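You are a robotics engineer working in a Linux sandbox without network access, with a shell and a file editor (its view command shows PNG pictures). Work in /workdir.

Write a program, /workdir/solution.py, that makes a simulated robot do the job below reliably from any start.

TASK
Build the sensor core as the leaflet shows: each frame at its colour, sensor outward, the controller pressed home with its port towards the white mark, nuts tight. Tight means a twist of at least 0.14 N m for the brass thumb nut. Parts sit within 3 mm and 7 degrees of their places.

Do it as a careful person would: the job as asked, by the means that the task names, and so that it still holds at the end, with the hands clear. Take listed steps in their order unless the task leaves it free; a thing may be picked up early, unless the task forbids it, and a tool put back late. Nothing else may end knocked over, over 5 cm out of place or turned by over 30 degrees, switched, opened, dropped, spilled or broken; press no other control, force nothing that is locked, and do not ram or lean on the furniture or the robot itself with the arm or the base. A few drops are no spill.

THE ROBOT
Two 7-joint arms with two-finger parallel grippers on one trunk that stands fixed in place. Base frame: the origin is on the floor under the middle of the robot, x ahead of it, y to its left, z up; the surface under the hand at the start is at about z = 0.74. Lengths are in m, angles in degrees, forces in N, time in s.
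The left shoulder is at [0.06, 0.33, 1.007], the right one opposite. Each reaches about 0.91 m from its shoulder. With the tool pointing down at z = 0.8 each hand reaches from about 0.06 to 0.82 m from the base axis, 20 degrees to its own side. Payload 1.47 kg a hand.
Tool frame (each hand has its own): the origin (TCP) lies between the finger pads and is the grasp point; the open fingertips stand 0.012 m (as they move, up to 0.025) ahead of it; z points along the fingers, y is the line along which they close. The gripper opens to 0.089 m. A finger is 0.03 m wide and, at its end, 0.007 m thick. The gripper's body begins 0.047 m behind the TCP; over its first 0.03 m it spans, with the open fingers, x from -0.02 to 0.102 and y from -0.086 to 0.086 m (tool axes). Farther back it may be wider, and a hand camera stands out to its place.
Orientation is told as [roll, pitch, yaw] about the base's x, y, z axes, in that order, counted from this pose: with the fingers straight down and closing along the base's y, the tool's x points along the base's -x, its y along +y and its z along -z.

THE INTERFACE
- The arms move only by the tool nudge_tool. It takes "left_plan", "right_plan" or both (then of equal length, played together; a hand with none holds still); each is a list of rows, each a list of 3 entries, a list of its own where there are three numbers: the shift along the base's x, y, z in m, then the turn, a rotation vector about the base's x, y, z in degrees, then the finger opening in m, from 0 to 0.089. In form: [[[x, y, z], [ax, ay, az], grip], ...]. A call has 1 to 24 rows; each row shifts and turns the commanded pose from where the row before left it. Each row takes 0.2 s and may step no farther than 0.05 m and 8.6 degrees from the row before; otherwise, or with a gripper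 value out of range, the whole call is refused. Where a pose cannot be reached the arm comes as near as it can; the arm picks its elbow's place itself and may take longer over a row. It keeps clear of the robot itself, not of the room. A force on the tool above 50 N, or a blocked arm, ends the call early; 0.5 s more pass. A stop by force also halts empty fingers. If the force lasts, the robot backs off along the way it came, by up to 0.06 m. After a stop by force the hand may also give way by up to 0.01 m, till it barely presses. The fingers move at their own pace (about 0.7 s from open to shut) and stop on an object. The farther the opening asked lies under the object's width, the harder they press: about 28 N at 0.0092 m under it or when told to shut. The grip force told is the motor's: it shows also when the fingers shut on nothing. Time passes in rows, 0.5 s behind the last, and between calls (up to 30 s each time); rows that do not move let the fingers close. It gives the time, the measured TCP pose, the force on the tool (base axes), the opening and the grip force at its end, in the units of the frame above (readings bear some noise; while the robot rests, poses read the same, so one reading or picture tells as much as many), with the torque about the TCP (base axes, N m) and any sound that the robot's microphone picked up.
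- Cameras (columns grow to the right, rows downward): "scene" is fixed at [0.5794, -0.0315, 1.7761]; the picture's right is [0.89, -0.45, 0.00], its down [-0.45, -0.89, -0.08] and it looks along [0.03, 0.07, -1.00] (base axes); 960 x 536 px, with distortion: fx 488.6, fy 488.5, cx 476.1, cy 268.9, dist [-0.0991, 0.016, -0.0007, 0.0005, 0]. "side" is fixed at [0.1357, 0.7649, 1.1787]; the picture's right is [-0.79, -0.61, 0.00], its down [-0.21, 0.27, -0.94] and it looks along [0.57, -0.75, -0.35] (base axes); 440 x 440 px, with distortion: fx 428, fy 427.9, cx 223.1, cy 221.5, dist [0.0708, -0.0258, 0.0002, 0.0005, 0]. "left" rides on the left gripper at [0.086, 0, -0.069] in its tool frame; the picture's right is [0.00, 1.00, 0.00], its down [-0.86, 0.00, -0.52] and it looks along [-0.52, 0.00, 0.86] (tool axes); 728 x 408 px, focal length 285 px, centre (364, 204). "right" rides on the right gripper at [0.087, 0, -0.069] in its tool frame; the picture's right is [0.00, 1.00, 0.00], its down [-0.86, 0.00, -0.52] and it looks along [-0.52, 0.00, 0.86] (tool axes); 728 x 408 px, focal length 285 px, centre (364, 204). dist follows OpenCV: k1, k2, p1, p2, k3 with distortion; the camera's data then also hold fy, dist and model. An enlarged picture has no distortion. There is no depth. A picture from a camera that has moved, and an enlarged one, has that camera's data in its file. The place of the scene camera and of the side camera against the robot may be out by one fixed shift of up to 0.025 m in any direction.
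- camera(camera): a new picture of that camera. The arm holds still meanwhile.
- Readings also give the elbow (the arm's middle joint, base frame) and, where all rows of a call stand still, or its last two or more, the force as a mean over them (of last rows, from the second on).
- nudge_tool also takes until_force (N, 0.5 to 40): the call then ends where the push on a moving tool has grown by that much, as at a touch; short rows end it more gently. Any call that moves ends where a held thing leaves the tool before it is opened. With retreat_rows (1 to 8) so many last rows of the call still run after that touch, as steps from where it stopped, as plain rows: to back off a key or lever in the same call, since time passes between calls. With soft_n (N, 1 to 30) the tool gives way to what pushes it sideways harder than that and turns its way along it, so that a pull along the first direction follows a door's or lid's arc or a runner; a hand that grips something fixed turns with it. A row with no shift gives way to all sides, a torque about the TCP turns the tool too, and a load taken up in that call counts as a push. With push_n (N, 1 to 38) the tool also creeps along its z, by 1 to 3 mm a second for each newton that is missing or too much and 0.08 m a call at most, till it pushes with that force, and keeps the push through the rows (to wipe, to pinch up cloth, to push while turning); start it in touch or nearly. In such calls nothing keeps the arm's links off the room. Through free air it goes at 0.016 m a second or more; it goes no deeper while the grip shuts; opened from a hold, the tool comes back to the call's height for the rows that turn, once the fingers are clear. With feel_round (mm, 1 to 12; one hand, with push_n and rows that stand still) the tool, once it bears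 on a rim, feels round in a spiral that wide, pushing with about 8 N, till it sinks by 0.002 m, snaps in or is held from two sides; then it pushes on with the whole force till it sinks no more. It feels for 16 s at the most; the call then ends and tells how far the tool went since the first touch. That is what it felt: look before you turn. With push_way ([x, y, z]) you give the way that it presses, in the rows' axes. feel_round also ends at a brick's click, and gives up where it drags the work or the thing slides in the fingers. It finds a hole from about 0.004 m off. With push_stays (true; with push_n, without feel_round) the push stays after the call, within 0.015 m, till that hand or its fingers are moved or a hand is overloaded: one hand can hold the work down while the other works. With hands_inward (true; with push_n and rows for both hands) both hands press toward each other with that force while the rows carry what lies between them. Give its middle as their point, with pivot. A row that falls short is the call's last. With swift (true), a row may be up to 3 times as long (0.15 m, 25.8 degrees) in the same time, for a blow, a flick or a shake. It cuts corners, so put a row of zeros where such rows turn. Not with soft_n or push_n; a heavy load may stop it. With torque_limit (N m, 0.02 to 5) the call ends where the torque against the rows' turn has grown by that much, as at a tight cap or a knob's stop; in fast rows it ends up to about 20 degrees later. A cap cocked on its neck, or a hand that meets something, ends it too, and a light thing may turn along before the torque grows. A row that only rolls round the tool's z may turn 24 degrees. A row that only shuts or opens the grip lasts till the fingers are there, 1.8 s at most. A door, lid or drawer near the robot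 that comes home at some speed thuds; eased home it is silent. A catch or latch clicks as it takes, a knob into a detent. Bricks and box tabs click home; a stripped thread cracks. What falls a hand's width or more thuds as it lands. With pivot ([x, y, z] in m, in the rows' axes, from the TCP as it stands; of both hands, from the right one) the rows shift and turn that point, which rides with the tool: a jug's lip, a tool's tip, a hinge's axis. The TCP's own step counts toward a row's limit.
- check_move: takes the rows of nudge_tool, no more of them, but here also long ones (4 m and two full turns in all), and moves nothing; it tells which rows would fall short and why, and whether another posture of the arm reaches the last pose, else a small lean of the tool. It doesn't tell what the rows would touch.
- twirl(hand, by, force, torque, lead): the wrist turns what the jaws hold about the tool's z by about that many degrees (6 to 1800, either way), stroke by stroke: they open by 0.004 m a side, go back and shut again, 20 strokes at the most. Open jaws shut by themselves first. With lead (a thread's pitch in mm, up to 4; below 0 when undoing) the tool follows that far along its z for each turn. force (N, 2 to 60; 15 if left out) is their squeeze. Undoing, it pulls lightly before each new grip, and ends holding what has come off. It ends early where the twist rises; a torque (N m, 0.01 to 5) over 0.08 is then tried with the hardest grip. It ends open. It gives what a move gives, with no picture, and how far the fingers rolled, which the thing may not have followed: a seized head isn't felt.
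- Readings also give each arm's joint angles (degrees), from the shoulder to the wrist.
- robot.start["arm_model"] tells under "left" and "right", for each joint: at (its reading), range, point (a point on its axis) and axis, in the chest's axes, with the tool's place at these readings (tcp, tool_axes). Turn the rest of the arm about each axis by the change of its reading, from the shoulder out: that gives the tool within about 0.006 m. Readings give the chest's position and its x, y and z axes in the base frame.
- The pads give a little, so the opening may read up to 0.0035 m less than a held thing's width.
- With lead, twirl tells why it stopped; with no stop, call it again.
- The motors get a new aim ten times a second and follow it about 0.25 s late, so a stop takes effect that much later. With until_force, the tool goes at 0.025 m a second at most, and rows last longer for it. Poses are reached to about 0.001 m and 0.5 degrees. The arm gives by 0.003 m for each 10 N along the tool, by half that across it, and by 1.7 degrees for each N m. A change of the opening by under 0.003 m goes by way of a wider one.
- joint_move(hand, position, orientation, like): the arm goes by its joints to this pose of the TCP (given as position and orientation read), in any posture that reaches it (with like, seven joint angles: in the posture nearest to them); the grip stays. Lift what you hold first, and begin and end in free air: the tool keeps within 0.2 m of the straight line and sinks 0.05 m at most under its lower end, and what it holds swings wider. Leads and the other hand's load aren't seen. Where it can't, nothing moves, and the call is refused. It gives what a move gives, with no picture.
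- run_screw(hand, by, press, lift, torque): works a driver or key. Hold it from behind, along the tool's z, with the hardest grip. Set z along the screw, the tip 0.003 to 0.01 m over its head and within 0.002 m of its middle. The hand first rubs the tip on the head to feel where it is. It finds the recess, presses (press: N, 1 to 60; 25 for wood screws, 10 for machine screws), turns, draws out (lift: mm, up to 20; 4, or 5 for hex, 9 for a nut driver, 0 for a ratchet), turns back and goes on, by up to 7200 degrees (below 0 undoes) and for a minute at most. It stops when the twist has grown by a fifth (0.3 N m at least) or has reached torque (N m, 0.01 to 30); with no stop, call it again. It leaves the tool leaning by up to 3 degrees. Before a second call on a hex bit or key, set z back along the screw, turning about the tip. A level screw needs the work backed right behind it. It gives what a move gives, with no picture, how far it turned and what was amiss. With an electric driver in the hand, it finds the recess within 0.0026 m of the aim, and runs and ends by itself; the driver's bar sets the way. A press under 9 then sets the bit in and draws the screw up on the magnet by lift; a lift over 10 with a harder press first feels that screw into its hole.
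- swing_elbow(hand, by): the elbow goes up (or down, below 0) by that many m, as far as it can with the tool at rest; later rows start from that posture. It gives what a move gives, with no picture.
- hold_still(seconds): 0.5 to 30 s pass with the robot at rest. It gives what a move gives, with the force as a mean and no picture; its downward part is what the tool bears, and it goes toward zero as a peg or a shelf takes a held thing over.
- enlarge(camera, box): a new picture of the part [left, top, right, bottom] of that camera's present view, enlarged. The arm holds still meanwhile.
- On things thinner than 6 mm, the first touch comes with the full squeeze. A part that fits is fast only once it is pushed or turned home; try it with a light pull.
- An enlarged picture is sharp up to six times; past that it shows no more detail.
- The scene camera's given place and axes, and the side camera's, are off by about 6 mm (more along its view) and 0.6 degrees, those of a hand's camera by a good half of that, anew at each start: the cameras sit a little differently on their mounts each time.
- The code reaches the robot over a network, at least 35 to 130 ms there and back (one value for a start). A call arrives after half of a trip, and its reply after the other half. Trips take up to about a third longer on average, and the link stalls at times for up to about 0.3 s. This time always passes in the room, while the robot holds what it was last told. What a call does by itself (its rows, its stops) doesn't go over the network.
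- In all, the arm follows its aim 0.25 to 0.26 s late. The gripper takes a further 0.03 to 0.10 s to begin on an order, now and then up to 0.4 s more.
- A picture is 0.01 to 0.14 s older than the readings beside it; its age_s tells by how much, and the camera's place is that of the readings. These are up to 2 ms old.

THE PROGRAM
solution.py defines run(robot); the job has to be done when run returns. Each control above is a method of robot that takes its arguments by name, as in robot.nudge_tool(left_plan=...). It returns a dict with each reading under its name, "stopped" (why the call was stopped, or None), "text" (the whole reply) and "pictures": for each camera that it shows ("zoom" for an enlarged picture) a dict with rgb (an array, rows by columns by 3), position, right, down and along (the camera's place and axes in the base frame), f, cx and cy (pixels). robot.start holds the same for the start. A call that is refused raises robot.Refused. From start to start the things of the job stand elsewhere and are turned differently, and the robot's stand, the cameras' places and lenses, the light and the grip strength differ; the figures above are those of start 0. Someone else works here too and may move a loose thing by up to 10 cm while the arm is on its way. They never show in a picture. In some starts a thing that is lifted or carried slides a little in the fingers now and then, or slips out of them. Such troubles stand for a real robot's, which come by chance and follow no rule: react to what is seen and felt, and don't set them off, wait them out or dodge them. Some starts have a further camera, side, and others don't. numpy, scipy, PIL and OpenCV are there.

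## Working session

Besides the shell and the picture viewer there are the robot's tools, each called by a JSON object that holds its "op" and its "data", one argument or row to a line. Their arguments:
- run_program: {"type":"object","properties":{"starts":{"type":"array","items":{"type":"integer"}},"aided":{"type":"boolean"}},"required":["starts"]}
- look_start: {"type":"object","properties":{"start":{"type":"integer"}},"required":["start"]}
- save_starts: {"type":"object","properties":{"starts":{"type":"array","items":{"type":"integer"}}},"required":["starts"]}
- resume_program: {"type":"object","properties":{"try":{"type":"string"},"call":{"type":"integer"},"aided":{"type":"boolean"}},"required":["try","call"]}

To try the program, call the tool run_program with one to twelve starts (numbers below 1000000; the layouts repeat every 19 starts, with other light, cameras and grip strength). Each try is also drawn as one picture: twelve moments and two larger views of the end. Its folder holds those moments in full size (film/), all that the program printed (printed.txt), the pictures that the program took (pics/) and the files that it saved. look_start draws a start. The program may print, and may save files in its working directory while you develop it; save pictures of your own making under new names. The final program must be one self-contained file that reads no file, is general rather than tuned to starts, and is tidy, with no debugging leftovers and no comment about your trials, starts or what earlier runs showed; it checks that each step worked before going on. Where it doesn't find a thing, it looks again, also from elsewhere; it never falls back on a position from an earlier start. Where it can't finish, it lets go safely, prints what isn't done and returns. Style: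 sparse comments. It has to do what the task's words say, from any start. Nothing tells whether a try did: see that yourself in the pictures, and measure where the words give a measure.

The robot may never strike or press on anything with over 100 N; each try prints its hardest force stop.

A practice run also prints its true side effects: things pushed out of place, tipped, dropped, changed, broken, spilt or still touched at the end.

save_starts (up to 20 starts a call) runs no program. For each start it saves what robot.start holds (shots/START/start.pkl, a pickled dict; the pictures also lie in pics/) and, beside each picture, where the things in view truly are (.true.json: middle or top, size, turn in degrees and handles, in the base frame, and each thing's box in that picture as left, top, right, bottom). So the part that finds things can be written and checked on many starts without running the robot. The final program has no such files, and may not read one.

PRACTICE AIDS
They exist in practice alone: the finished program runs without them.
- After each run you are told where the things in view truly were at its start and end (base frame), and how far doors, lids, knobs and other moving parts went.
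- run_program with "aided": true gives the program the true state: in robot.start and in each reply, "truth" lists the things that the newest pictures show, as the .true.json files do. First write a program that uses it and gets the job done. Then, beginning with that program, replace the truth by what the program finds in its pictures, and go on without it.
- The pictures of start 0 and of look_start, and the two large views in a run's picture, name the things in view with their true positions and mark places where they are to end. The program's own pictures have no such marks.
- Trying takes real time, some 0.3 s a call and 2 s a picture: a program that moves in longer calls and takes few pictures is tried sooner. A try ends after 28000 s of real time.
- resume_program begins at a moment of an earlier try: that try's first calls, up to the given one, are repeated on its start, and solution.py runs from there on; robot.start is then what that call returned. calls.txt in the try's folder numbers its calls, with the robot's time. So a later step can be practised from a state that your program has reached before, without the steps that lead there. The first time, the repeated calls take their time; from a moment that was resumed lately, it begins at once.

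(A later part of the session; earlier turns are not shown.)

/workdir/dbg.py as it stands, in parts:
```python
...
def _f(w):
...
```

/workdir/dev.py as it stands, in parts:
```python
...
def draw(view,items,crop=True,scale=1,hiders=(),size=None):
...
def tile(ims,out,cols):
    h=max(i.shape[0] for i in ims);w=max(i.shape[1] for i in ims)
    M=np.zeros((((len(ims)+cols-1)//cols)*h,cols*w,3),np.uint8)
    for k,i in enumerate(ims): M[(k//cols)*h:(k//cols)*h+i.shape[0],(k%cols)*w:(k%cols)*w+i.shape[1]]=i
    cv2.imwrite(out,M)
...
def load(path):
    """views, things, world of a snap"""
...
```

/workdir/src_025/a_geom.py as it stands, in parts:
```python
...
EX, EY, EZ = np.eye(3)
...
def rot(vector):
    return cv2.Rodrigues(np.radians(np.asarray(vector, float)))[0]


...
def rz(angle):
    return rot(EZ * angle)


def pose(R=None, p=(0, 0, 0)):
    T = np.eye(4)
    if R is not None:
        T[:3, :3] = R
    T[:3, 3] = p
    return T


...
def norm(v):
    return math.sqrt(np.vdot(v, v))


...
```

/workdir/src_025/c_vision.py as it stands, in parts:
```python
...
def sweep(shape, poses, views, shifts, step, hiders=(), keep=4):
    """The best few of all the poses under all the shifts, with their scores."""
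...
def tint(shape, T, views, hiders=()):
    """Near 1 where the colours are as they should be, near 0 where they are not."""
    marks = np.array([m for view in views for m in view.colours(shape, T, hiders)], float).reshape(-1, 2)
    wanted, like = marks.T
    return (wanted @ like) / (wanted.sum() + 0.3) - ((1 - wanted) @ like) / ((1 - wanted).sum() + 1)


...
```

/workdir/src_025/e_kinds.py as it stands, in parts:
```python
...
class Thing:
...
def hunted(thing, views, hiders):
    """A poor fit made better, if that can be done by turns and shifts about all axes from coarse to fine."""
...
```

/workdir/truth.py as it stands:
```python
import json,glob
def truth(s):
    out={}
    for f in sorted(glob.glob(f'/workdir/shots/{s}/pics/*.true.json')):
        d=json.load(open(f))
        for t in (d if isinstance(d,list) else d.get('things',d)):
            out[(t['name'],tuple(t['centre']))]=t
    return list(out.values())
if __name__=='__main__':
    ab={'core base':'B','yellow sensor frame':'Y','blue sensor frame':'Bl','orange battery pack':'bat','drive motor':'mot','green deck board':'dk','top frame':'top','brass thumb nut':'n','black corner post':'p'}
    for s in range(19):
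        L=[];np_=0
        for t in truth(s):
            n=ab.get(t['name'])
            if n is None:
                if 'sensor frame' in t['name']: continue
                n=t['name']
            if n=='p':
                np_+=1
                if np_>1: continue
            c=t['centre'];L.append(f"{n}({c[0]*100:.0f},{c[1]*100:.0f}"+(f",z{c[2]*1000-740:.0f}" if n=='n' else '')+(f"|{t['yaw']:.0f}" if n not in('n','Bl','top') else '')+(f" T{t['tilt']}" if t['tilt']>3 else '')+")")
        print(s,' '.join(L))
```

View /workdir/v/a.jpg

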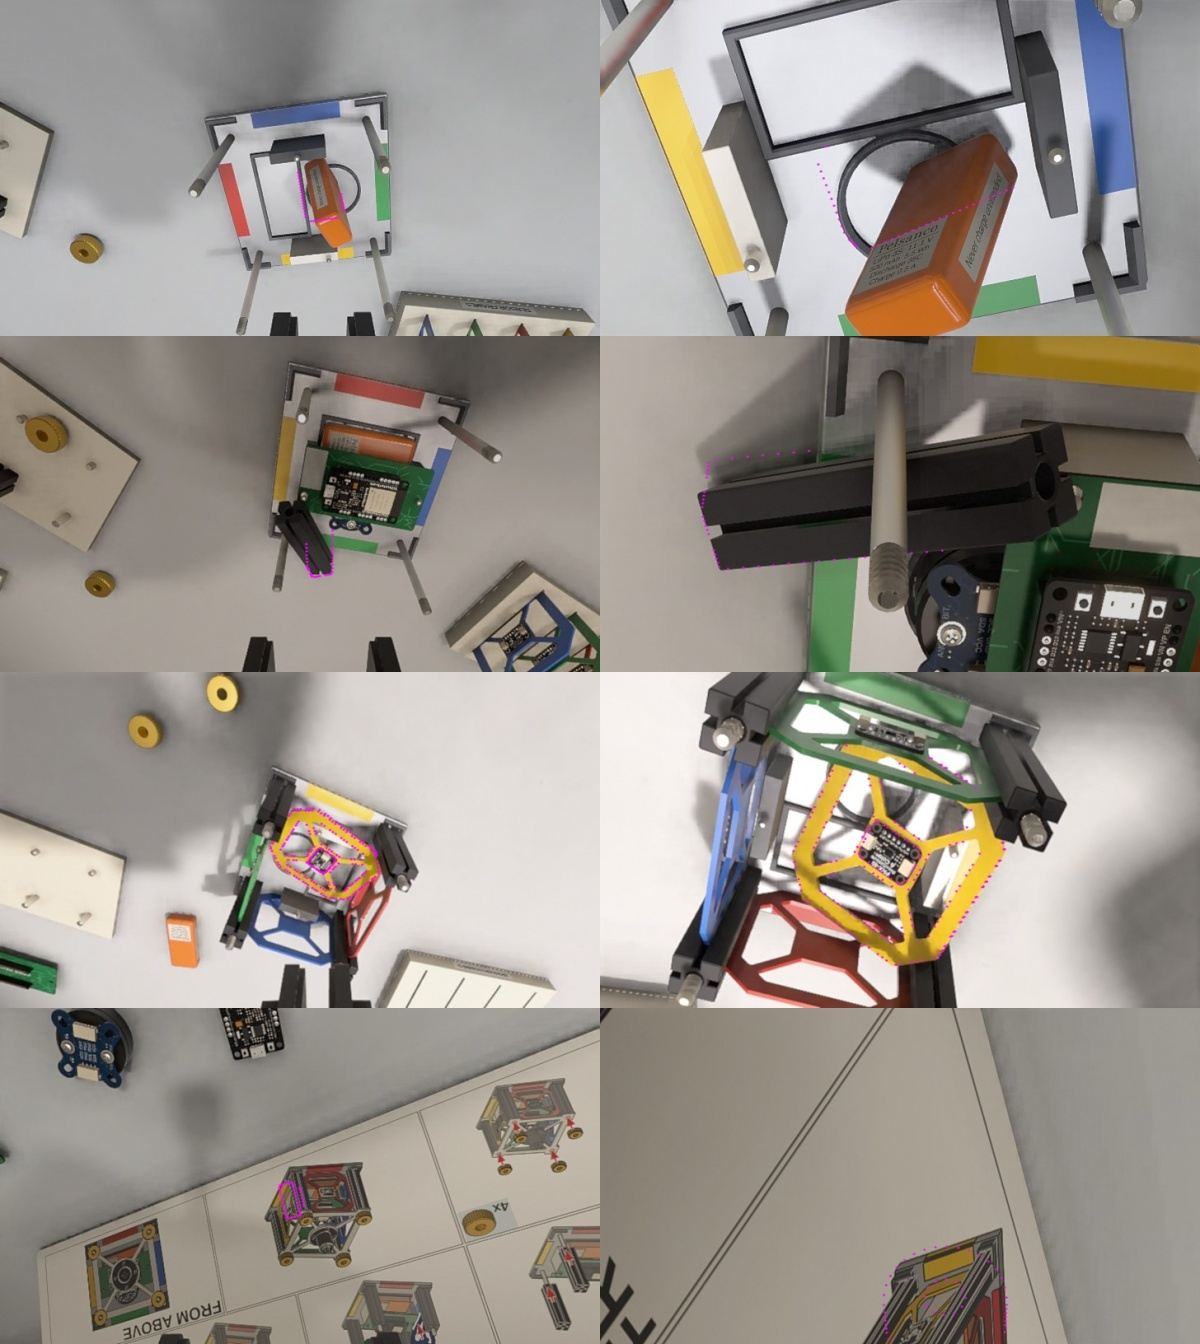

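```bash
cd /workdir && cat src/c_vision.py dev.py t46.py
```

```text
# ---------------------------------------------------------------- seeing

# hue, its spread, and the depths of colour at which it begins to count and counts in full
HUES = {"red": (28, 22, 0.2, 0.45), "orange": (49, 18, 0.12, 0.3), "yellow": (75, 18, 0.22, 0.45),
        "brass": (81, 23, 0.16, 0.33), "beige": (69, 40, 0.035, 0.075), "green": (160, 47, 0.12, 0.3),
        "blue": (-113, 45, 0.1, 0.3)}


def sample(image, u):
    u = np.ascontiguousarray(u - 0.5, np.float32)
    return cv2.remap(image, u.reshape(-1, u.shape[-2], 2), None, cv2.INTER_LINEAR,
                     borderMode=cv2.BORDER_REPLICATE).reshape(*u.shape[:-1], -1)


def tones(rgb):
    """Lightness and two colour opponents on a log scale, so that shade leaves the colours be."""
    r, g, b = np.moveaxis(np.log(rgb.astype(np.float32) + 16), -1, 0)
    return np.stack([(r + g + b) / 3, r - g, (r + g) / 2 - b], -1)


def ramp(x, low, high):
    return np.clip((x - low) / (high - low), 0, 1)


def likeness(colour, tone, grey):
    """From 0 to 1: how well the tones go by that name, where the table has that grey."""
    light, a, b = np.moveaxis(tone - grey, -1, 0)
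    depth = np.hypot(a, b)
    if colour == "dark":
        return ramp(-light, 0.5, 0.95) * ramp(-depth, -0.8, -0.55)
    if colour == "vivid":
        return ramp(depth, 0.14, 0.3)
    hue, width, low, high = HUES[colour]
    like = ramp(depth, low, high) * np.exp(-(wrap(np.degrees(np.arctan2(b, a)) - hue) / width) ** 4)
    if colour == "beige":
        return like * ramp(-depth, -0.4, -0.25)
    if colour == "brass":
        glare = ramp(tone[..., 0] + tone[..., 2] / 3, 5.5, 5.56) * ramp(light, 0.05, 0.15)
        return np.maximum(like, 0.85 * glare)
    return like


def slopes(image, blur):
    image = cv2.GaussianBlur(image, (0, 0), blur)
    return [cv2.Sobel(image, cv2.CV_32F, *order, scale=1 / 8) for order in ((1, 0), (0, 1))]


class View:
    """A picture with its camera's pose; hiders are the shapes known to stand in the way."""

    def __init__(self, picture, camera, hiders=()):
        self.rgb, self.f = picture["rgb"], picture["f"]
        self.centre = np.array([picture["cx"], picture["cy"]])
        self.size = np.array(self.rgb.shape[1::-1])
        self.camera, self.hiders, self.levels = camera, list(hiders), {}

    @property
    def eye(self):
        return self.camera[:3, 3]

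    @cached_property
    def tones(self):
        return tones(self.rgb)

    @cached_property
    def slopes(self):
        return slopes(self.tones, 0.9)

    def project(self, points):
        local = (points - self.eye) @ self.camera[:3, :3]
        return self.centre + self.f * local[..., :2] / np.maximum(local[..., 2:], 1e-3)

    def inside(self, u, border=4):
        return ((u > border) & (u < self.size - border)).all(-1)

    @cached_property
    def grey(self):
        line = np.linspace(0, 1, 40)
        u = self.project(np.array([[0.3 + 0.5 * a, b - 0.5, TABLE] for a in line for b in line]))
        if self.inside(u).sum() < 200:
            u = np.array(list(product(line, line))) * self.size
        tone = sample(self.tones, u[self.inside(u)][None])[0]
        return np.median(tone[tone[:, 0] >= np.percentile(tone[:, 0], 25)], 0)

    def colours(self, shape, T, hiders=()):
        """For each of the shape's colour marks in sight: whether it should show, and how well it does."""
        points = apply(T, np.array([p for _, p in shape.marks]))
        u = self.project(points)
        seen = self.inside(u) & shape.telling(apply(inv(T), self.eye))
        for other, where in [*self.hiders, *hiders]:
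            seen &= ~other.hides(apply(inv(where), points), apply(inv(where), self.eye), 0)
        tone = sample(self.tones, u[None] + np.array([[-0.7, -0.7], [0.7, 0.7]])[:, None]).mean(0)
        return [(" " not in name, likeness(name.split()[-1], t, self.grey))
                for (name, _), t, ok in zip(shape.marks, tone, seen) if ok]

    def outline(self, shape, T, hiders=(), most=700):
        """Visible edge points, their pixels and normals, and the pixels' motion per metre."""
        points, along = shape.seen(T, self.eye, [*self.hiders, *hiders], most)
        u = self.project(points)
        keep = self.inside(u)
        points, along, u = points[keep], along[keep], u[keep]
        motion = np.stack([self.project(points + e * 1e-5) - u for e in np.eye(3)], -1) * 1e5
        tangent = unit(np.einsum("nij,nj->ni", motion, along))
        return points, u, np.c_[-tangent[:, 1], tangent[:, 0]], motion

    def match(self, shape, T, reach, hiders=()):
        """For each edge point: its place, its normal, the offset to the picture's edge and a weight."""
        points, u, normal, motion = self.outline(shape, T, hiders)
        if len(points) < 3:
            return np.zeros((0, 3)), np.zeros((0, 3)), np.zeros(0), np.zeros(0)
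        pull = np.einsum("ni,nij->nj", normal, motion)
        scale = np.linalg.norm(pull, axis=1)
        span = max(reach * np.median(scale), 1.5)
        steps = np.arange(-np.ceil(span) - 1, np.ceil(span) + 1.1, 0.5)
        tangent = np.c_[normal[:, 1], -normal[:, 0]]
        spots = (u[:, None, None] + steps[:, None] * normal[:, None, None]
                 + np.array([-1.5, 0, 1.5])[:, None, None] * tangent[:, None, None])
        across = sum(sample(g, spots).mean(1) * normal[:, k, None, None] for k, g in enumerate(self.slopes))
        aside = sum(sample(g, spots[:, 1]) * tangent[:, k, None, None] for k, g in enumerate(self.slopes))
        strength = np.linalg.norm(across, axis=-1)
        left, here, right = strength[:, :-2], strength[:, 1:-1], strength[:, 2:]
        peak = (here >= left) & (here > right) & (here > 1.7 * np.linalg.norm(aside, axis=-1)[:, 1:-1])
        merit = peak * np.sqrt(here) * np.exp(-(steps[1:-1] / span) ** 2)
        pick = np.arange(len(u)), merit.argmax(1)
        bend = np.minimum(left[pick] - 2 * here[pick] + right[pick], -1e-9)
        offset = steps[1:-1][pick[1]] + 0.25 * np.clip((left[pick] - right[pick]) / bend, -1, 1)
        weight = peak[pick] * here[pick] ** 2 / (here[pick] ** 2 + 0.025 ** 2)
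        return points, pull / scale[:, None], offset / scale, weight

    def grain(self, shrink):
        """Edge directions as doubled angles, in a picture made smaller."""
        shrink = 1.25 ** max(0, round(np.log(shrink) / np.log(1.25)))
        if shrink not in self.levels:
            small = cv2.resize(self.tones, None, fx=1 / shrink, fy=1 / shrink, interpolation=cv2.INTER_AREA)
            gx, gy = slopes(small, 0.7)
            xx, xy, yy = (gx * gx).sum(-1), (gx * gy).sum(-1), (gy * gy).sum(-1)
            field = np.stack([xx - yy, 2 * xy], -1) / (xx + yy + 0.04 ** 2)[..., None]
            self.levels[shrink] = cv2.GaussianBlur(field, (0, 0), 0.6)
        return self.levels[shrink], shrink


def sweep(shape, poses, views, shifts, step, hiders=(), keep=4):
    """The best few of all the poses under all the shifts, with their scores."""
    scores = np.zeros((len(poses), len(shifts)))
    for k, T in enumerate(poses):
        count = 0
        for view in views:
            points, u, normal, motion = view.outline(shape, T, hiders, 220)
            if len(points) < 3:
                continue
            field, shrink = view.grain(0.8 * step * view.f / norm(apply(T, shape.middle) - view.eye))
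            spots = (u + (shifts @ motion.reshape(-1, 3).T).reshape(len(shifts), -1, 2)) / shrink
            doubled = np.c_[normal[:, 0] ** 2 - normal[:, 1] ** 2, 2 * normal[:, 0] * normal[:, 1]]
            scores[k] += sample(field, spots).reshape(len(shifts), -1) @ doubled.ravel()
            count += len(points)
        scores[k] /= count + 10
    found = []
    for index in np.argsort(-scores, axis=None)[:60 * keep]:
        k, j = divmod(index, len(shifts))
        T = shifted(poses[k], shifts[j])
        if all(np.abs(apply(T, shape.corners) - apply(other, shape.corners)).max() > 3 * step for _, other in found):
            found.append((scores[k, j], T))
            if len(found) == keep:
                break
    return found


def tint(shape, T, views, hiders=()):
    """Near 1 where the colours are as they should be, near 0 where they are not."""
    marks = np.array([m for view in views for m in view.colours(shape, T, hiders)], float).reshape(-1, 2)
    wanted, like = marks.T
    return (wanted @ like) / (wanted.sum() + 0.3) - ((1 - wanted) @ like) / ((1 - wanted).sum() + 1)


def spots(shape, rest, headings, view, centre, span, keep, step=0.003):
    """The poses within span of the centre at which the picture's colours suit the shape best."""
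    border = int((shape.radius + 0.03) / step)
    nx, ny = (np.asarray(span) / step * np.ones(2)).astype(int)
    x, y = np.meshgrid(*(c + np.arange(-n - border, n + border + 1) * step for c, n in zip(centre, (nx, ny))),
                       indexing="ij")
    blurred = cv2.GaussianBlur(view.tones, (0, 0), 0.3 * step * view.f / (view.eye[2] - TABLE))

    @lru_cache
    def plan_view(colour, level):
        u = view.project(np.stack([x, y, np.full_like(x, TABLE + level * step)], -1))
        return (likeness(colour, sample(blurred, u), view.grey) * view.inside(u)).astype(np.float32)

    marks = [(name, apply(rest, p)) for name, p in compress(shape.marks, shape.telling(rest[2, :3] * 10))]
    wanted = np.array([" " not in name for name, _ in marks])
    weights = np.where(wanted, 1 / wanted.sum(), -1 / max(1, (~wanted).sum()))
    scores = np.zeros((len(headings), 2 * nx + 1, 2 * ny + 1), np.float32)
    for score, angle in zip(scores, headings):
        R = rz(angle)
        for (name, point), weight in zip(marks, weights):
            i, j, level = np.round(R @ point / step).astype(int) + (border, border, 0)
            score += weight * plan_view(name.split()[-1], level)[i:i + 2 * nx + 1, j:j + 2 * ny + 1]
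    best, found = scores.max(0), []
    while len(found) < keep and best.max() > 0.15:
        i, j = np.unravel_index(best.argmax(), best.shape)
        place = x[i + border, j + border], y[i + border, j + border], TABLE
        found.append((best[i, j], pose(rz(headings[scores[:, i, j].argmax()]), place) @ rest))
        best[max(0, i - 5):i + 6, max(0, j - 5):j + 6] = 0
    return found


def stitched(pictures, camera):
    """One view out of several enlargements from the same place."""
    f = np.median([p["f"] for p in pictures])
    boxes = [(np.array([[0, 0], p["rgb"].shape[1::-1]]) - (p["cx"], p["cy"])) * f / p["f"] for p in pictures]
    low = np.min(boxes, (0, 1))
    size = tuple((np.max(boxes, (0, 1)) - low).astype(int))
    whole = np.zeros((*size[::-1], 3), np.uint8) + np.median(pictures[0]["rgb"], (0, 1)).astype(np.uint8)
    for p, box in sorted(zip(pictures, boxes), key=lambda pair: pair[0]["f"]):
        scale = f / p["f"]
        warp = np.c_[np.eye(2) * scale, box[0] - low + (scale - 1) / 2]
        cv2.warpAffine(p["rgb"], warp, size, whole, borderMode=cv2.BORDER_TRANSPARENT)
    return View({"rgb": whole, "f": f, "cx": -low[0], "cy": -low[1]}, camera)


def grid(span, step, first=EX, second=EY):
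    line = np.arange(-round(span / step), round(span / step) + 1) * step
    return np.array([a * first + b * second for a in line for b in line if np.hypot(a, b) <= span * 1.1])


def robust_solve(J, offset, weight, reach, stiffness, drift):
    """One weighted least-squares step, held back by a prior from which the estimate is `drift` away."""
    x = np.zeros(J.shape[1])
    for _ in range(5):
        w = weight / (1 + ((offset - J @ x) / max(0.35 * reach, 0.12 * MM)) ** 2) / (0.5 * MM) ** 2
        x = np.linalg.solve((J.T * w) @ J + np.diag(stiffness), (J.T * w) @ offset - stiffness * drift)
    return x


def twist_rows(points, normals, about, axes):
    return np.c_[normals @ axes, np.radians(np.cross(points - about, normals)) @ axes]


def twisted(T, x, about, axes):
    return shifted(turned(T, axes @ x[3:], about), axes @ x[:3])


def agreement(shape, T, views, hiders=()):
    """The share of the shape's visible edges that the pictures show where they should be."""
    hits = count = 0
    for view in views:
        _, _, offset, weight = view.match(shape, T, 0.5 * MM, hiders)
        pixel = norm(apply(T, shape.middle) - view.eye) / view.f
        hits += (weight * np.exp(-(offset / max(0.4 * MM, 1.3 * pixel)) ** 2)).sum()
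        count += len(weight)
    return hits / (count + 5)


def fit(shape, T, views, play, axes=np.eye(3), about=None, hiders=(), reaches=(1.6, 1.0, 0.6, 0.4)):
    """Pulls a pose onto the pictures' edges; play is its spread in mm and degrees along the axes."""
    about = apply(T, shape.middle) if about is None else about
    stiffness = 1 / (np.array(play, float) * [MM, MM, MM, 1, 1, 1]) ** 2
    x, now = np.zeros(6), T
    for reach in np.array(reaches) * MM:
        points, normals, offset, weight = map(np.concatenate, zip(*(v.match(shape, now, reach, hiders) for v in views)))
        J = twist_rows(points, normals, about + axes @ x[:3], axes)
        x = x + robust_solve(J, offset, weight, reach, stiffness, x)
        now = twisted(T, x, about, axes)
    return agreement(shape, now, views, hiders), now


def sighting(shape, T, view):
    """Matches for a level thing that one picture shows up to 25 mm from where it was expected."""
    middle = apply(T, shape.middle)
    poses = [turned(T, EZ * angle, middle) for angle in (-3, 0, 3)]
    found = sweep(shape, poses, [view], grid(0.025, 0.002), 0.002, keep=3)
    _, there = max((fit(shape, P, [view], (5, 5, 5, 1, 1, 5)) for _, P in found), key=FIRST)
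    points = np.repeat(apply(T, shape.corners), 2, 0)
    normals = unit(np.cross(points - view.eye, np.tile(view.camera[:3, :2].T, (len(shape.corners), 1))))
    offset = ((apply(there @ inv(T), points) - points) * normals).sum(1)
    return points, normals, offset, np.ones(len(offset))


def calibrate(shape, T, views):
    """Finds the hand camera's offset on its mount from several views of one level thing."""
    stiffness = 1 / np.array([0.02, 0.02, 2e-5, 0.003, 0.003, 10, 0.005, 0.005, 0.005, 0.6, 0.6, 0.6]) ** 2
    given, about = [v.camera for v in views], apply(T, shape.middle)
    x, now = np.zeros(12), T
    for reach in np.array([6, 2.5, 1.5, 1.0, 0.6, 0.4, 0.4]) * MM:
        rows = []
        for view in views:
            points, normals, offset, weight = sighting(shape, T, view) if now is T else view.match(shape, now, reach)
            rows.append(np.c_[twist_rows(points, normals, about, np.eye(3)),
                              -twist_rows(points, normals, view.eye, view.camera[:3, :3]), offset, weight])
        rows = np.vstack(rows)
        x = x + robust_solve(rows[:, :12], rows[:, 12], rows[:, 13], reach, stiffness, x)
        now, mount = twisted(T, x[:6], about, np.eye(3)), pose(rot(x[9:]), x[6:9])
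        for view, camera in zip(views, given):
            view.camera = camera @ mount
    return mount, now
import glob,pickle,inspect,time
for f in sorted(glob.glob('/workdir/src/[a-y]_*.py')): exec(compile(open(f).read(),f,'exec'))
exec(open('/workdir/dbg.py').read())
def note(*w): print(*map(_f,w))
def snap(*a): pass
np.set_printoptions(suppress=True,linewidth=170,precision=3)
def given(pic,off=0):
    u,_,vt=np.linalg.svd(np.array([pic['right'],pic['down'],pic['along']]).T)
    return pose(u@vt,np.array(pic['position'])-off)
def draw(view,items,crop=True,scale=1,hiders=(),size=None):
    im=(255*(view.rgb[...,::-1]/255.)**.7).astype(np.uint8);us=[]
    for sh,T in items:
        _,u,n,_=view.outline(sh,T,hiders);us.append(u)
    U=np.vstack(us) if us else np.zeros((0,2))
    x0=y0=0
    if crop and len(U):
        x0,y0=np.maximum(U.min(0)-25,0).astype(int);x1,y1=(U.max(0)+25).astype(int);im=im[y0:y1,x0:x1]
    if size: scale=min(size[0]/im.shape[1],size[1]/im.shape[0])
    im=cv2.resize(im,None,fx=scale,fy=scale,interpolation=cv2.INTER_CUBIC)
    for p in U: cv2.circle(im,tuple((((p-[x0,y0])*scale-.5)*16).astype(int)),16,(255,0,255),-1,cv2.LINE_AA,4)
    return im
def tile(ims,out,cols):
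    h=max(i.shape[0] for i in ims);w=max(i.shape[1] for i in ims)
    M=np.zeros((((len(ims)+cols-1)//cols)*h,cols*w,3),np.uint8)
    for k,i in enumerate(ims): M[(k//cols)*h:(k//cols)*h+i.shape[0],(k%cols)*w:(k%cols)*w+i.shape[1]]=i
    cv2.imwrite(out,M)
def show(T): return f"{np.round(T[:3,3]*1e3,2)} yaw {heading(T[:3,0]):.2f} z {np.round(T[:3,2],3)}"
def dims(builder,sets,free,reaches=(1.2,.8,.5,.4,.3),**fixed):
    """sets: list of [T,views,play]; fits named dimensions"""
    par={k:v.default for k,v in inspect.signature(builder).parameters.items()};par.update(fixed);p0=dict(par)
    for reach in np.array(reaches)*MM:
        sh=builder(**par);D=[(builder(**{**par,k:par[k]+1e-4}).table[:,:3]-sh.table[:,:3])/1e-4 for k in free]
        rows=[];ns=len(sets)
        for i,(T,views,play) in enumerate(sets):
            for v in views:
                P,N,o,w=v.match(sh,T,reach);loc=apply(inv(T),P)
                ix=((loc[:,None]-sh.table[None,:,:3])**2).sum(-1).argmin(1)
                J=np.zeros((len(P),6*ns));J[:,6*i:6*i+6]=twist_rows(P,N,T[:3,3],np.eye(3))
                rows.append(np.c_[J,np.array([((d[ix]@T[:3,:3].T)*N).sum(1) for d in D]).T,o,w])
        rows=np.vstack(rows)
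        st=np.r_[np.concatenate([1/(np.array(s[2],float)*[MM,MM,MM,1,1,1])**2 for s in sets]),np.ones(len(free))*.25]
        x=robust_solve(rows[:,:-2],rows[:,-2],rows[:,-1],reach,st,np.r_[np.zeros(6*ns),[par[k]-p0[k] for k in free]])
        for i,s in enumerate(sets): s[0]=twisted(s[0],x[6*i:6*i+6],s[0][:3,3],np.eye(3))
        for k,d in zip(free,x[6*ns:]): par[k]+=d
    print(builder.__name__,{k:round(float(par[k]),2) for k in free})
    return builder(**par),par
def V(d): return View(d,d['camera'].copy())
def multi(pairs,views,reaches=(5,3,2,1.2,.8,.5)):
    """mount calibration from several level things"""
    n=len(pairs);st=1/np.array([0.02,0.02,0.002,0.5,0.5,10]*n+[.005]*3+[.6]*3)**2
    g=[v.camera for v in views];x=np.zeros(6*n+6);now=[T for _,T in pairs]
    for reach in np.array(reaches)*MM:
        rows=[]
        for i,(sh,T) in enumerate(pairs):
            for v in views:
                P,N,o,w=v.match(sh,now[i],reach,[(pairs[j][0],now[j]) for j in range(n) if j!=i])
                J=np.zeros((len(P),6*n));J[:,6*i:6*i+6]=twist_rows(P,N,T[:3,3],np.eye(3))
                rows.append(np.c_[J,-twist_rows(P,N,v.eye,v.camera[:3,:3]),o,w])
        rows=np.vstack(rows);x=x+robust_solve(rows[:,:-2],rows[:,-2],rows[:,-1],reach,st,x)
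        now=[twisted(T,x[6*i:6*i+6],T[:3,3],np.eye(3)) for i,(_,T) in enumerate(pairs)];m=pose(rot(x[-3:]),x[-6:-3])
        for v,c in zip(views,g): v.camera=c@m
    return m,now
from truth import truth
def scene_view(s):
    p=pickle.load(open(f'/workdir/shots/{s}/start.pkl','rb'))['pictures']['scene']
    K=np.array([[p['f'],0,p['cx']-.5],[0,p.get('fy',p['f']),p['cy']-.5],[0,0,1]])
    K2=np.array([[2*p['f'],0,2*p['cx']-.5],[0,2*p['f'],2*p['cy']-.5],[0,0,1]]);h,w=p['rgb'].shape[:2]
    m=cv2.initUndistortRectifyMap(K,np.array(p.get('dist',[0]*5),float),None,K2,(2*w,2*h),cv2.CV_32FC1)
    return View(dict(rgb=cv2.remap(p['rgb'],*m,cv2.INTER_CUBIC),f=2*p['f'],cx=2*p['cx'],cy=2*p['cy']),given(p))
def true_pose(t):
    c=np.array(t['centre'])*1e3;n=t['name']
    if 'sensor' in n: return n.split()[0],at(*c,t['yaw'])@pose(rot(EX*90))
    k={'core base':'base','black corner post':'post','orange battery pack':'battery','drive motor':'motor','green deck board':'deck','top frame':'top','brass thumb nut':'nut'}[n]
    return k,at(c[0],c[1],t['foot_top_z'][0]*1e3,t['yaw'])
def load(path):
    """views, things, world of a snap"""
    d=pickle.load(open(path,'rb'));views=[]
    for v in d['views']:
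        hid=[]
        for solids,T in v['hiders']:
            s=Shape();s.solids=solids;hid.append((s,T))
        views.append(View(dict(rgb=cv2.imdecode(v['jpg'],1),f=v['f'],cx=v['cx'],cy=v['cy']),v['camera'],hid))
    K={k.name:k for k in [BASE,BATTERY,MOTOR,DECK,CONTROLLER,POSTS,TOP,NUT,STAND,RACK,*FRAMES.values()]}
    return views,[Thing(K[n],T) for n,T in d['things']],[Thing(K[n],T,0.6,m,s) for n,T,s,m in d['world']]
import json
def pic(path):
    d=json.load(open(path.replace('.png','.json')));d['rgb']=cv2.imread(path)[...,::-1].copy()
    return View(d,given(d))
def anchor(view,shape,T,hiders=()):
    """corrects a view's camera so that the shape is at T"""
    _,P,_,_=None,None,None,None
    mid=apply(T,shape.middle)
    f=sweep(shape,[turned(T,EZ*a,mid) for a in(-2,0,2)],[view],grid(.03,.0015),.0015,hiders,keep=3)
    s,P=max((fit(shape,P,[view],(9,9,9,2,2,2),hiders=hiders,reaches=(2.5,1.6,1,.6,.4,.3)) for _,P in f),key=lambda f:f[0])
    view.camera=T@inv(P)@view.camera
    return s
def ortho(view,T,x0,x1,y0,y1,z,ppm=12):
    x,y=np.meshgrid(np.arange(x0,x1,1/ppm),np.arange(y1,y0,-1/ppm))
    u=view.project(apply(T,np.stack([x,y,np.full_like(x,z)],-1)*MM))
    im=cv2.remap(view.rgb,(u-.5).astype(np.float32),None,cv2.INTER_CUBIC)
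    im=(255*(im[...,::-1]/255.)**.55).astype(np.uint8)
    for a in range(int(np.ceil(x0/5))*5,int(x1),5):
        c=int((a-x0)*ppm);cv2.line(im,(c,0),(c,8),(0,255,255));cv2.putText(im,str(a),(c-8,20),0,.35,(0,255,255))
    for a in range(int(np.ceil(y0/5))*5,int(y1),5):
        c=int((y1-a)*ppm);cv2.line(im,(0,c),(8,c),(0,255,255));cv2.putText(im,str(a),(10,c+4),0,.35,(0,255,255))
    return im
import fake,io,contextlib,multiprocessing as mp
from fake import *
from fake import _f
def job(a):
    run,f,idx,T=a
    n=int(run.split('start')[1])%19
    _,things,world=load(sorted(glob.glob(f'runs/{run}/{f}'))[-1]);r=Fake(n);b=B(r);r.b=b;b.picks=[];LOG.clear()
    for arm in b.arms: b.park(arm)
    b.things=world;b.core=world[0];step=STEPS[idx];th=b.loose(step.kind)[0];th.T=things[0].T if T is None else T;th.score=.99
    t0=time.time();out=io.StringIO()
    try:
        with contextlib.redirect_stdout(out): b.persist(b.attempt,step,tries=6)
        res='ok'
    except Lost as e: res='LOST'
    return f"{run} {res} cpu{time.time()-t0:.0f} {b.picks} {out.getvalue()[:200]} "+'\n'.join(l for l in LOG if l.startswith(('grasp','drag')))
if __name__=='__main__':
    _,tt,w=load('runs/023_start31/k042_close.pkl')
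    import subprocess
    jobs=[('023_start0','k070_close.pkl',8,None),('023_start5','k*_close.pkl',0,None),('023_start3','k*_close.pkl',3,None),('023_start13','k*_close.pkl',9,None)]
    with mp.Pool(2) as p:
        for r in p.imap(job,jobs): print(r,flush=True)
```

```bash
cd /workdir && sed -n 1,222p src/b_models.py | grep -n "marks\|^def \|mark(" | head -70; grep -n "class Shape" -A125 src/a_geom.py; grep "located <motor\|snap.*close" runs/025_start5/log.txt | grep -A1 "located <motor" | head -20 | cut -c1-140
```

```text
9:def base_shape():
15:        s.mark(colour, spots, PLATE)
31:def battery_shape():
38:    s.mark("orange", [*rect(-24, -12, -7, 7), *rect(-6, 2, -7, 7)], 16.3)
39:    s.mark("orange", [*rect(-20, 20, -12.6, 12.6), (-30, 0)], 15.5)
40:    s.mark("not orange", rect(12, 22, -6, 6), 16.3)
41:    s.mark("not orange", [*rect(-18, 18, -23, 23), (-41, 0), (41, 0)], 8)
42:    s.mark("orange", [*rect(-22, 22, -6, 6), *rect(-10, 14, -4, 4)], -0.8)
43:    s.mark("orange", [*rect(-26, 26, -14, 14), *rect(-31.6, 31.6, -5, 5)], 8)
45:        s.mark("not orange", [(-15, 0), (15, 0)], z)
49:def motor_shape():
56:        s.mark("not dark", [(i * 10.2, -2), (i * 10.2, 2)], 27.6)
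61:    s.mark("dark", [*rect(-8, 8, -10, 10), *rect(-3, 3, -3, 3)], 24.2)
62:    s.mark("dark", quarters([15, 0]), 18)
63:    s.mark("not dark", quarters([26, 0]) + quarters([20, 20]), 12)
64:    s.mark("dark", quarters([10, 0]), -0.8)
65:    s.mark("dark", quarters([18.2, 0]) + quarters([12.9, 12.9]), 6)
66:    s.mark("not dark", [(-6, 0), (6, 0)], -10)
70:def deck_shape():
79:    s.mark("green", [*rect(-37, -28, -15, 15), (-33, 8), (-33, -8), (0, 0), (31, 17), (-12, 19), (12, -19)], 1.6)
80:    s.mark("green", [*rect(-33, 33, -14, 0), *rect(-12, 12, -13, 13)], -0.8)
81:    s.mark("not green", rect(32, 38, -15, 0), 1.6)
82:    s.mark("not green", [*rect(-25, 25, -30, 30), (-51, 0), (51, 0)], 1.6)
86:def controller_shape():
96:    s.mark("dark", [*rect(3, 10, -8, 8), *rect(-22.5, 15, -5, 5), (6, 0), (12, 0)], 9.6)
97:    s.mark("dark", [*rect(-14, -6, -4, 4), *rect(6, 20, -4, 4)], 7.2)
98:    s.mark("not dark", rect(-14, -6, -4, 4), 12.7)
99:    s.mark("not dark", [*rect(-15, 15, -23, 23), (-34, 0), (34, 0)], 5)
103:def post_shape():
116:        s.mark("dark", quarters([9.4, 0]), z)
117:    s.mark("not dark", quarters([21, 0]), -2)
118:    s.mark("not dark", quarters([21, 0]), POST + 2)
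122:def frame_shape(colour):
136:        s.mark(colour, np.vstack(quarters([[37.3, -18], [37.3, 18]])), z * 1.4 - 0.4)
137:    s.mark(colour, rect(-7, 7, -4, 4), -1.8)
138:    s.mark("not " + colour, rect(-7, 7, -4, 4), 2.7)
144:def top_shape():
157:    s.mark("dark", quarters([17, 0]) + quarters([12, 12]), 5.8)
158:    s.mark("dark", quarters([5, 5]), 29.1)
159:    s.mark("not dark", quarters([33, 0]) + quarters([24, 24]), 3)
163:def nut_shape():
169:    s.mark("brass", quarters([8, 0]) + quarters([5, 5]), 12.8)
170:    s.mark("brass", quarters([9, 0]) + quarters([6.5, 6.5]), 2.4)
171:    s.mark("not brass", quarters([18, 0]) + quarters([13, 13]), 7)
175:def collar_shape():
183:def stand_shape():
188:        s.mark("dark", [(24, y)], 30)
189:        s.mark("dark", [(24, y)], 80)
190:    s.mark("beige", [(x, y) for x in (-45, -2, 45) for y in (-89, -48, 0, 48, 89)], 8)
191:    s.mark("not beige", [*rect(-64, 64, -60, 60), *rect(-30, 30, -108, 108)], 4)
195:def rack_shape():
198:    s.mark("beige", [(x, y) for x in (-43, 43) for y in (-82, -44, 0, 44, 82)], 22)
199:    s.mark("not beige", [*rect(-66, 66, -60, 60), *rect(-30, 30, -105, 105)], 10)
202:        s.mark("vivid", [(-15, y - 1), (15, y - 1)], 83)
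207:def hand_shape(gap):
220:def fingertip(gap):
120:class Shape:
121-    """The edges that show in a picture and the convex solids that hide or block, built in mm."""
122-
123-    def __init__(self, step=2.0):
124-        self.step, self.rows, self.solids, self.marks = step, [], [], []
125-
126-    def edge(self, a, b, face, other=None, smooth=False):
127-        a, b = np.array(a, float), np.array(b, float)
128-        count = max(1, int(norm(b - a) / self.step + 0.37))
129-        for k in range(count):
130-            point = (a + (b - a) * (k + 0.5) / count) * MM
131-            self.rows.append([*point, *unit(b - a), *face, *(face if other is None else other), smooth])
132-
133-    def paint(self, polygon, z, face=EZ, closed=True):
134-        for a, b in list(sides(polygon))[:None if closed else -1]:
135-            self.edge([*a, z], [*b, z], face)
136-
137-    def mark(self, colour, spots, z):
138-        self.marks += [(colour, np.array([x, y, z + 0.4]) * MM) for x, y in spots]
139-
140-    def walls(self, polygon, z0, z1, rims="oo", hole=False, closed=True):
141-        """Edges of an anticlockwise outline drawn out from z0 to z1.
142-
143-        The lower and the upper rim each count always (a), only as the outline (o) or never (-).
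144-        """
145-        along = unit(np.roll(polygon, -1, 0) - polygon)
146-        out = np.c_[along[:, 1], -along[:, 0], np.zeros(len(polygon))] * (-1 if hole else 1)
147-        for k, (a, b) in enumerate(list(sides(polygon))[:None if closed else -1]):
148-            for kind, z, face in zip(rims, (z0, z1), (-EZ, EZ)):
149-                if kind != "-":
150-                    self.edge([*a, z], [*b, z], face, out[k], kind == "o")
151-            if not hole and z1 - z0 > 4:
152-                self.edge([*a, z0], [*a, z1], out[k - 1], out[k], True)
153-
154-    def rolled(self, x, y, radius, z, up):
155-        """Outlines of the four rounded edges round a box's top or bottom."""
156-        for k, (reach, half) in enumerate(((x, y), (y, x)) * 2):
157-            R = rz(90 * k)
158-            for a in range(0, 91, 15):
159-                point, first, second = (rot(-EY * up * b)[:, 0] for b in (a, max(a - 7.5, 0), min(a + 7.5, 90)))
160-                middle = [reach, 0, z] + radius * point
161-                self.edge(R @ (middle - EY * half), R @ (middle + EY * half), R @ first, R @ second, True)
162-
163-    def solid(self, polygon, z0, z1):
164-        polygon = polygon[::max(1, len(polygon) // 12)]
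165-        along = unit(np.roll(polygon, -1, 0) - polygon)
166-        out = np.c_[along[:, 1], -along[:, 0], np.zeros(len(polygon))]
167-        limits = np.r_[(out[:, :2] * polygon).sum(1), z1, -z0]
168-        corners = np.array([[*p, z] for p in polygon for z in (z0, z1)])
169-        self.solids.append((np.vstack([out, EZ, -EZ]), limits * MM, corners * MM))
170-
171-    def prism(self, polygon, z0, z1, rims="oo"):
172-        self.walls(polygon, z0, z1, rims)
173-        self.solid(polygon, z0, z1)
174-
175-    def include(self, other, T):
176-        """Takes in another shape's edges and solids at that pose."""
177-        R, rows = T[:3, :3], other.table
178-        self.rows += np.c_[apply(T, rows[:, :3]), rows[:, 3:12] @ np.kron(np.eye(3), R.T), rows[:, 12]].tolist()
179-        self.solids += [(normals @ R.T, limits + normals @ R.T @ T[:3, 3], apply(T, corners))
180-                        for normals, limits, corners in other.solids]
181-
182-    @cached_property
183-    def table(self):
184-        return np.array(self.rows)
185-
186-    @cached_property
187-    def corners(self):
188-        return np.vstack([s[2] for s in self.solids])
189-
190-    @cached_property
191-    def middle(self):
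192-        return (self.corners.min(0) + self.corners.max(0)) / 2
193-
194-    @cached_property
195-    def radius(self):
196-        return np.linalg.norm(self.corners - self.middle, axis=1).max()
197-
198-    @cached_property
199-    def skin(self):
200-        """Points over the solids' surfaces."""
201-        points = []
202-        for _, _, corners in self.solids:
203-            low, high = corners[::2], corners[1::2]
204-            ring = np.vstack([np.linspace(a, b, int(norm(b - a) / 0.004) + 1, endpoint=False)
205-                              for a, b in sides(low)])
206-            height = high[0, 2] - low[0, 2]
207-            points += [ring + EZ * h for h in np.linspace(0, height, int(height / 0.005) + 2)]
208-            core = (ring[::2] + ring.mean(0)) / 2
209-            points += [core, core + EZ * height]
210-        return np.vstack(points)
211-
212-    def hides(self, points, eye, margin):
213-        hidden = np.zeros(len(points), bool)
214-        if not (np.linalg.norm(np.cross(unit(points - eye), self.middle - eye), axis=1) < self.radius + margin).any():
215-            return hidden
216-        for normals, limits, _ in self.solids:
217-            room = limits + margin - points @ normals.T
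218-            rate = (eye - points) @ normals.T
219-            t = room / np.where(np.abs(rate) < 1e-9, 1e-9, rate)
220-            enter = np.where(rate <= -1e-9, t, 0).max(1)
221-            leave = np.where(rate > -1e-9, t, 1).min(1)
222-            hidden |= np.maximum(enter, 0) < leave
223-        return hidden
224-
225-    def telling(self, eye):
226-        """Which colour marks count from there: not hidden, nor meant to lie beside the shape and in line with it."""
227-        points = np.array([point for _, point in self.marks])
228-        beside = np.array([" " in name and self.gap(point[None]) > 0.003 for name, point in self.marks])
229-        return ~self.hides(points, eye, 0) & ~(beside & self.hides(points, 2 * points - eye, 0.002))
230-
231-    def gap(self, points):
232-        """About how far the nearest of the points is from the solids."""
233-        return min((points @ normals.T - limits).max(1).min() for normals, limits, _ in self.solids)
234-
235-    def seen(self, T, eye, hiders=(), most=700):
236-        """Edge points in sight from the eye, with their directions, in the base frame."""
237-        rows = self.table
238-        local = apply(inv(T), eye)
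239-        ray = unit(local - rows[:, :3])
240-        first, second = (ray * rows[:, 6:9]).sum(1) > 0.02, (ray * rows[:, 9:12]).sum(1) > 0.02
241-        keep = np.where(rows[:, 12] > 0, first ^ second, first | second)
242-        rows = rows[keep & (np.abs((ray * rows[:, 3:6]).sum(1)) < 0.96)]
243-        if len(rows) > most:
244-            rows = rows[np.linspace(0, len(rows) - 1, most).astype(int)]
245-        rows = rows[~self.hides(rows[:, :3], local, -0.25 * MM)]
1585 #589 located <motor (738.0,210.0,739.9|159.3 t0.4) s0.69> 0.8 from [<motor (737.8,210.1,740.0|159.5) s0.65>] was <motor (742.4,212.6,74
1585 #589   snap k067_close
1630 #620 located <motor (410.6,115.1,768.0|116.3 t153.0) s0.54> 0.47 from [<motor (402.8,120.3,757.4|73.8 t90.0) s0.78> <motor (402.2,121.0
1630 #620   snap k071_close
1637 #623 located <motor (408.9,115.8,768.8|-131.5 t160.1) s0.52> 0.48 from [<motor (395.2,111.7,792.6|-141.4 t180.0) s0.53> <motor (388.6,1
1637 #623   snap k072_close
1644 #626 located <motor (384.2,107.4,847.0|114.8 t175.5) s0.21> 0.31 from [<motor (384.6,109.2,842.6|99.1 t180.0) s0.33>] was <motor (408.0
1644 #626   snap k073_close
1659 #632 located <motor (408.4,114.4,771.6|47.4 t162.9) s0.63> 0.5 from [<motor (394.8,111.2,792.6|53.4 t180.0) s0.55> <motor (379.9,105.1,
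1659 #632   snap k075_close
1666 #635 located <motor (361.8,107.2,852.1|27.0 t172.4) s0.32> 0.29 from [<motor (351.2,107.5,867.6|24.8 t180.0) s0.46> <motor (342.2,99.2,
1666 #635   snap k076_close
1673 #638 located <motor (355.2,94.4,853.1|-155.4 t95.1) s0.28> 0.3 from [<motor (373.2,105.3,807.4|-176.6 t90.0) s0.42> <motor (372.5,103.2
1673 #638   snap k077_close
1692 #644 located <motor (409.5,115.2,770.0|104.4 t166.8) s0.49> 0.52 from [<motor (408.7,118.2,767.6|108.1 t180.0) s0.52> <motor (397.0,115
1692 #644   snap k079_close
1696 #647 located <motor (378.3,114.3,847.8|-174.3 t171.4) s0.18> 0.27 from [<motor (374.7,118.1,842.6|-165.3 t180.0) s0.41> <motor (380.4,1
1696 #647   snap k080_close
1703 #650 located <motor (410.3,117.2,794.4|-154.4 t88.6) s0.34> 0.32 from [<motor (417.2,119.1,782.4|-153.0 t90.0) s0.38>] was <motor (386.
1703 #650   snap k081_close
```

```bash
cd /workdir && cat > t47.py <<'E'
from dev import *
from dev import _f
def tumbled(thing, views, hiders):
    kind, shape, step = thing.kind, thing.kind.shape, thing.kind.shape.radius / 9
    ups = [(tilt, a) for tilt in range(0, 181, 15) for a in np.linspace(0, 360, int(24 * np.sin(np.radians(tilt))) + 1, endpoint=False)]
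    spins = np.arange(0, kind.period, 20)
    poses = [pose(rz(a) @ rot(EY * tilt) @ rz(spin), thing.middle) @ pose(p=-shape.middle)
             for tilt, a in ups if tilt <= 90 or not kind.swap for spin in spins]
    shifts = np.array(list(product(range(-4, 5), repeat=3))) * step
    t0=time.time()
    found = sweep(shape, poses, views, shifts, step, hiders, 30)
    print(len(poses), 'sweep', time.time()-t0)
    opts=[(s*max(0,tint(shape,T,views,hiders)), s, Thing(kind,T)) for s,T in found]
    opts.sort(key=lambda o:-o[0])
    res=[]
    for m,s,t in opts[:4]:
        h=hunted(t,views,hiders); print('  ',round(m,2),round(s,2),_f(t),'->',_f(h),round(h.edges,2),_f(h.middle*1e3)); res.append(h)
    return max(res,key=merit)
ims=[]
for p in ['025_start5/k013','025_start5/k017','025_start5/k019','025_start11/k146','025_start5/k071','025_start5/k075']:
    views,(th,),world=load(f'runs/{p}_close.pkl')
    hiders=[t.body for t in world if t.kind is not th.kind and norm(t.middle-th.middle)<0.15]
    t0=time.time();print(p,_f(th))
    b=tumbled(th,views,hiders);print(' best',_f(b),b.edges,time.time()-t0,flush=True)
    ims+=[draw(v,[b.body],size=(300,250)) for v in views]
tile(ims,'v/a.jpg',4)
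E
python3 t47.py
```

```text
025_start5/k013 <battery (408.4,154.0,758.8|-140.0 t161.0) s0.00>
3402 sweep 37.62658929824829
   0.37 0.56 <battery (386.3,146.1,765.9|-133.2 t90.0) s0.00> -> <battery (384.8,147.4,762.8|-128.9 t92.5) s0.57> 0.54 [391.8 143.3 762.5]
   0.32 0.53 <battery (409.2,151.5,758.1|-142.8 t150.0) s0.00> -> <battery (407.9,153.2,754.6|-142.5 t165.8) s0.46> 0.38 [406.3 152.1 746.7]
   0.32 0.54 <battery (396.2,133.7,768.1|-114.6 t105.0) s0.00> -> <battery (398.8,134.6,764.9|-124.6 t95.2) s0.53> 0.61 [393.6 140.9 764.2]
   0.32 0.54 <battery (396.2,133.7,768.1|65.4 t105.0) s0.00> -> <battery (398.7,134.6,764.5|55.7 t95.2) s0.39> 0.6 [393.6 140.8 763.8]
 best <battery (398.8,134.6,764.9|-124.6 t95.2) s0.53> 0.6123331424357502 54.7668182849884
025_start5/k017 <battery (394.1,140.8,754.5|37.3 t157.5) s0.00>
3402 sweep 33.89950966835022
   0.33 0.53 <battery (397.0,137.2,761.8|-140.4 t90.0) s0.00> -> <battery (398.4,138.4,761.0|-127.3 t87.9) s0.68> 0.65 [391.3 142.5 761.3]
   0.31 0.54 <battery (395.8,133.0,764.0|-114.6 t105.0) s0.00> -> <battery (398.6,134.8,763.9|-122.4 t95.0) s0.50> 0.56 [393.1 140.8 763.2]
   0.31 0.54 <battery (395.8,133.0,764.0|65.4 t105.0) s0.00> -> <battery (398.5,134.6,763.4|57.4 t94.9) s0.41> 0.56 [393.0 140.6 762.7]
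   0.3 0.55 <battery (385.9,149.1,761.8|-133.2 t90.0) s0.00> -> <battery (384.3,146.7,761.6|-127.8 t92.2) s0.57> 0.57 [391.3 142.6 761.3]
 best <battery (398.4,138.4,761.0|-127.3 t87.9) s0.68> 0.6471838365126134 50.384254932403564
025_start5/k019 <battery (412.8,158.7,761.4|-138.3 t171.0) s0.00>
3402 sweep 35.13689708709717
   0.35 0.55 <battery (408.5,151.8,756.7|-142.8 t150.0) s0.00> -> <battery (407.1,153.1,757.1|-142.3 t170.5) s0.44> 0.35 [405.9 152.5 749.0]
   0.33 0.55 <battery (408.5,151.8,756.7|37.2 t150.0) s0.00> -> <battery (407.1,153.1,757.1|37.7 t170.5) s0.44> 0.35 [405.9 152.5 749.0]
   0.3 0.55 <battery (421.5,156.4,753.3|-111.6 t90.0) s0.00> -> <battery (422.2,158.5,748.0|-123.7 t87.6) s0.58> 0.62 [414.9 162.1 748.4]
   0.25 0.53 <battery (405.6,139.7,760.8|-126.0 t90.0) s0.00> -> <battery (411.2,145.4,760.6|-72.2 t96.3) s0.44> 0.45 [406.1 151.7 759.7]
 best <battery (422.2,158.5,748.0|-123.7 t87.6) s0.58> 0.622347916114669 50.69815254211426
025_start11/k146 <post (431.7,26.8,754.1|111.8 t91.8) s0.00>
535 sweep 8.211300373077393
   0.43 0.55 <post (436.5,36.4,732.2|96.5 t75.0) s0.00> -> <post (432.7,28.0,743.7|109.3 t85.0) s0.51> 0.32 [471.7 43.1 747.4]
   0.38 0.53 <post (472.1,-1.6,722.1|127.8 t60.0) s0.00> -> <post (438.8,28.3,724.1|91.6 t72.9) s0.41> 0.36 [474.6 46.4 736.5]
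   0.38 0.51 <post (472.1,-6.4,731.8|153.5 t60.0) s0.00> -> <post (435.6,26.9,734.7|114.4 t80.5) s0.51> 0.32 [473.3 44.0 741.6]
   0.37 0.5 <post (436.5,41.3,727.3|15.0 t75.0) s0.00> -> <post (439.1,23.6,728.7|70.6 t77.2) s0.49> 0.36 [475.8 41.7 738.0]
 best <post (439.1,23.6,728.7|70.6 t77.2) s0.49> 0.36148718483048664 28.859766006469727
025_start5/k071 <motor (410.6,115.1,768.0|116.3 t153.0) s0.00>
1701 sweep 24.01192855834961
   0.45 0.52 <motor (402.0,114.6,773.4|49.9 t135.0) s0.00> -> <motor (399.7,118.9,766.6|74.0 t126.0) s0.54> 0.56 [410.9 117.9 758.5]
   0.44 0.55 <motor (402.0,117.2,768.1|97.1 t135.0) s0.00> -> <motor (399.7,118.7,766.7|82.4 t125.7) s0.66> 0.58 [410.9 117.8 758.7]
   0.41 0.52 <motor (402.0,117.2,768.1|130.1 t135.0) s0.00> -> <motor (399.4,118.9,766.5|88.7 t124.4) s0.58> 0.6 [410.7 117.9 758.7]
   0.41 0.55 <motor (409.9,116.3,766.4|-77.1 t165.0) s0.00> -> <motor (410.1,117.3,766.8|-116.6 t177.1) s0.47> 0.41 [409.4 117.0 753.0]
 best <motor (399.7,118.7,766.7|82.4 t125.7) s0.66> 0.5806991816868867 43.311423778533936
025_start5/k075 <motor (408.4,114.4,771.6|47.4 t162.9) s0.00>
1701 sweep 26.618549823760986
   0.44 0.54 <motor (402.1,115.8,773.4|27.2 t135.0) s0.00> -> <motor (399.2,119.6,765.6|9.0 t112.7) s0.59> 0.58 [411.7 117.6 760.3]
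   0.44 0.56 <motor (402.1,115.8,770.8|112.2 t135.0) s0.00> -> <motor (399.0,119.8,765.9|83.7 t111.1) s0.53> 0.58 [411.6 117.4 761.0]
   0.42 0.56 <motor (402.1,115.8,770.8|67.8 t135.0) s0.00> -> <motor (398.8,119.6,766.2|79.3 t110.9) s0.60> 0.55 [411.5 117.5 761.2]
   0.42 0.53 <motor (402.1,118.4,768.1|82.9 t135.0) s0.00> -> <motor (399.1,118.4,768.7|85.1 t111.3) s0.51> 0.54 [411.8 116.3 763.7]
 best <motor (399.2,119.6,765.6|9.0 t112.7) s0.59> 0.5763507462019595 47.05914759635925
```

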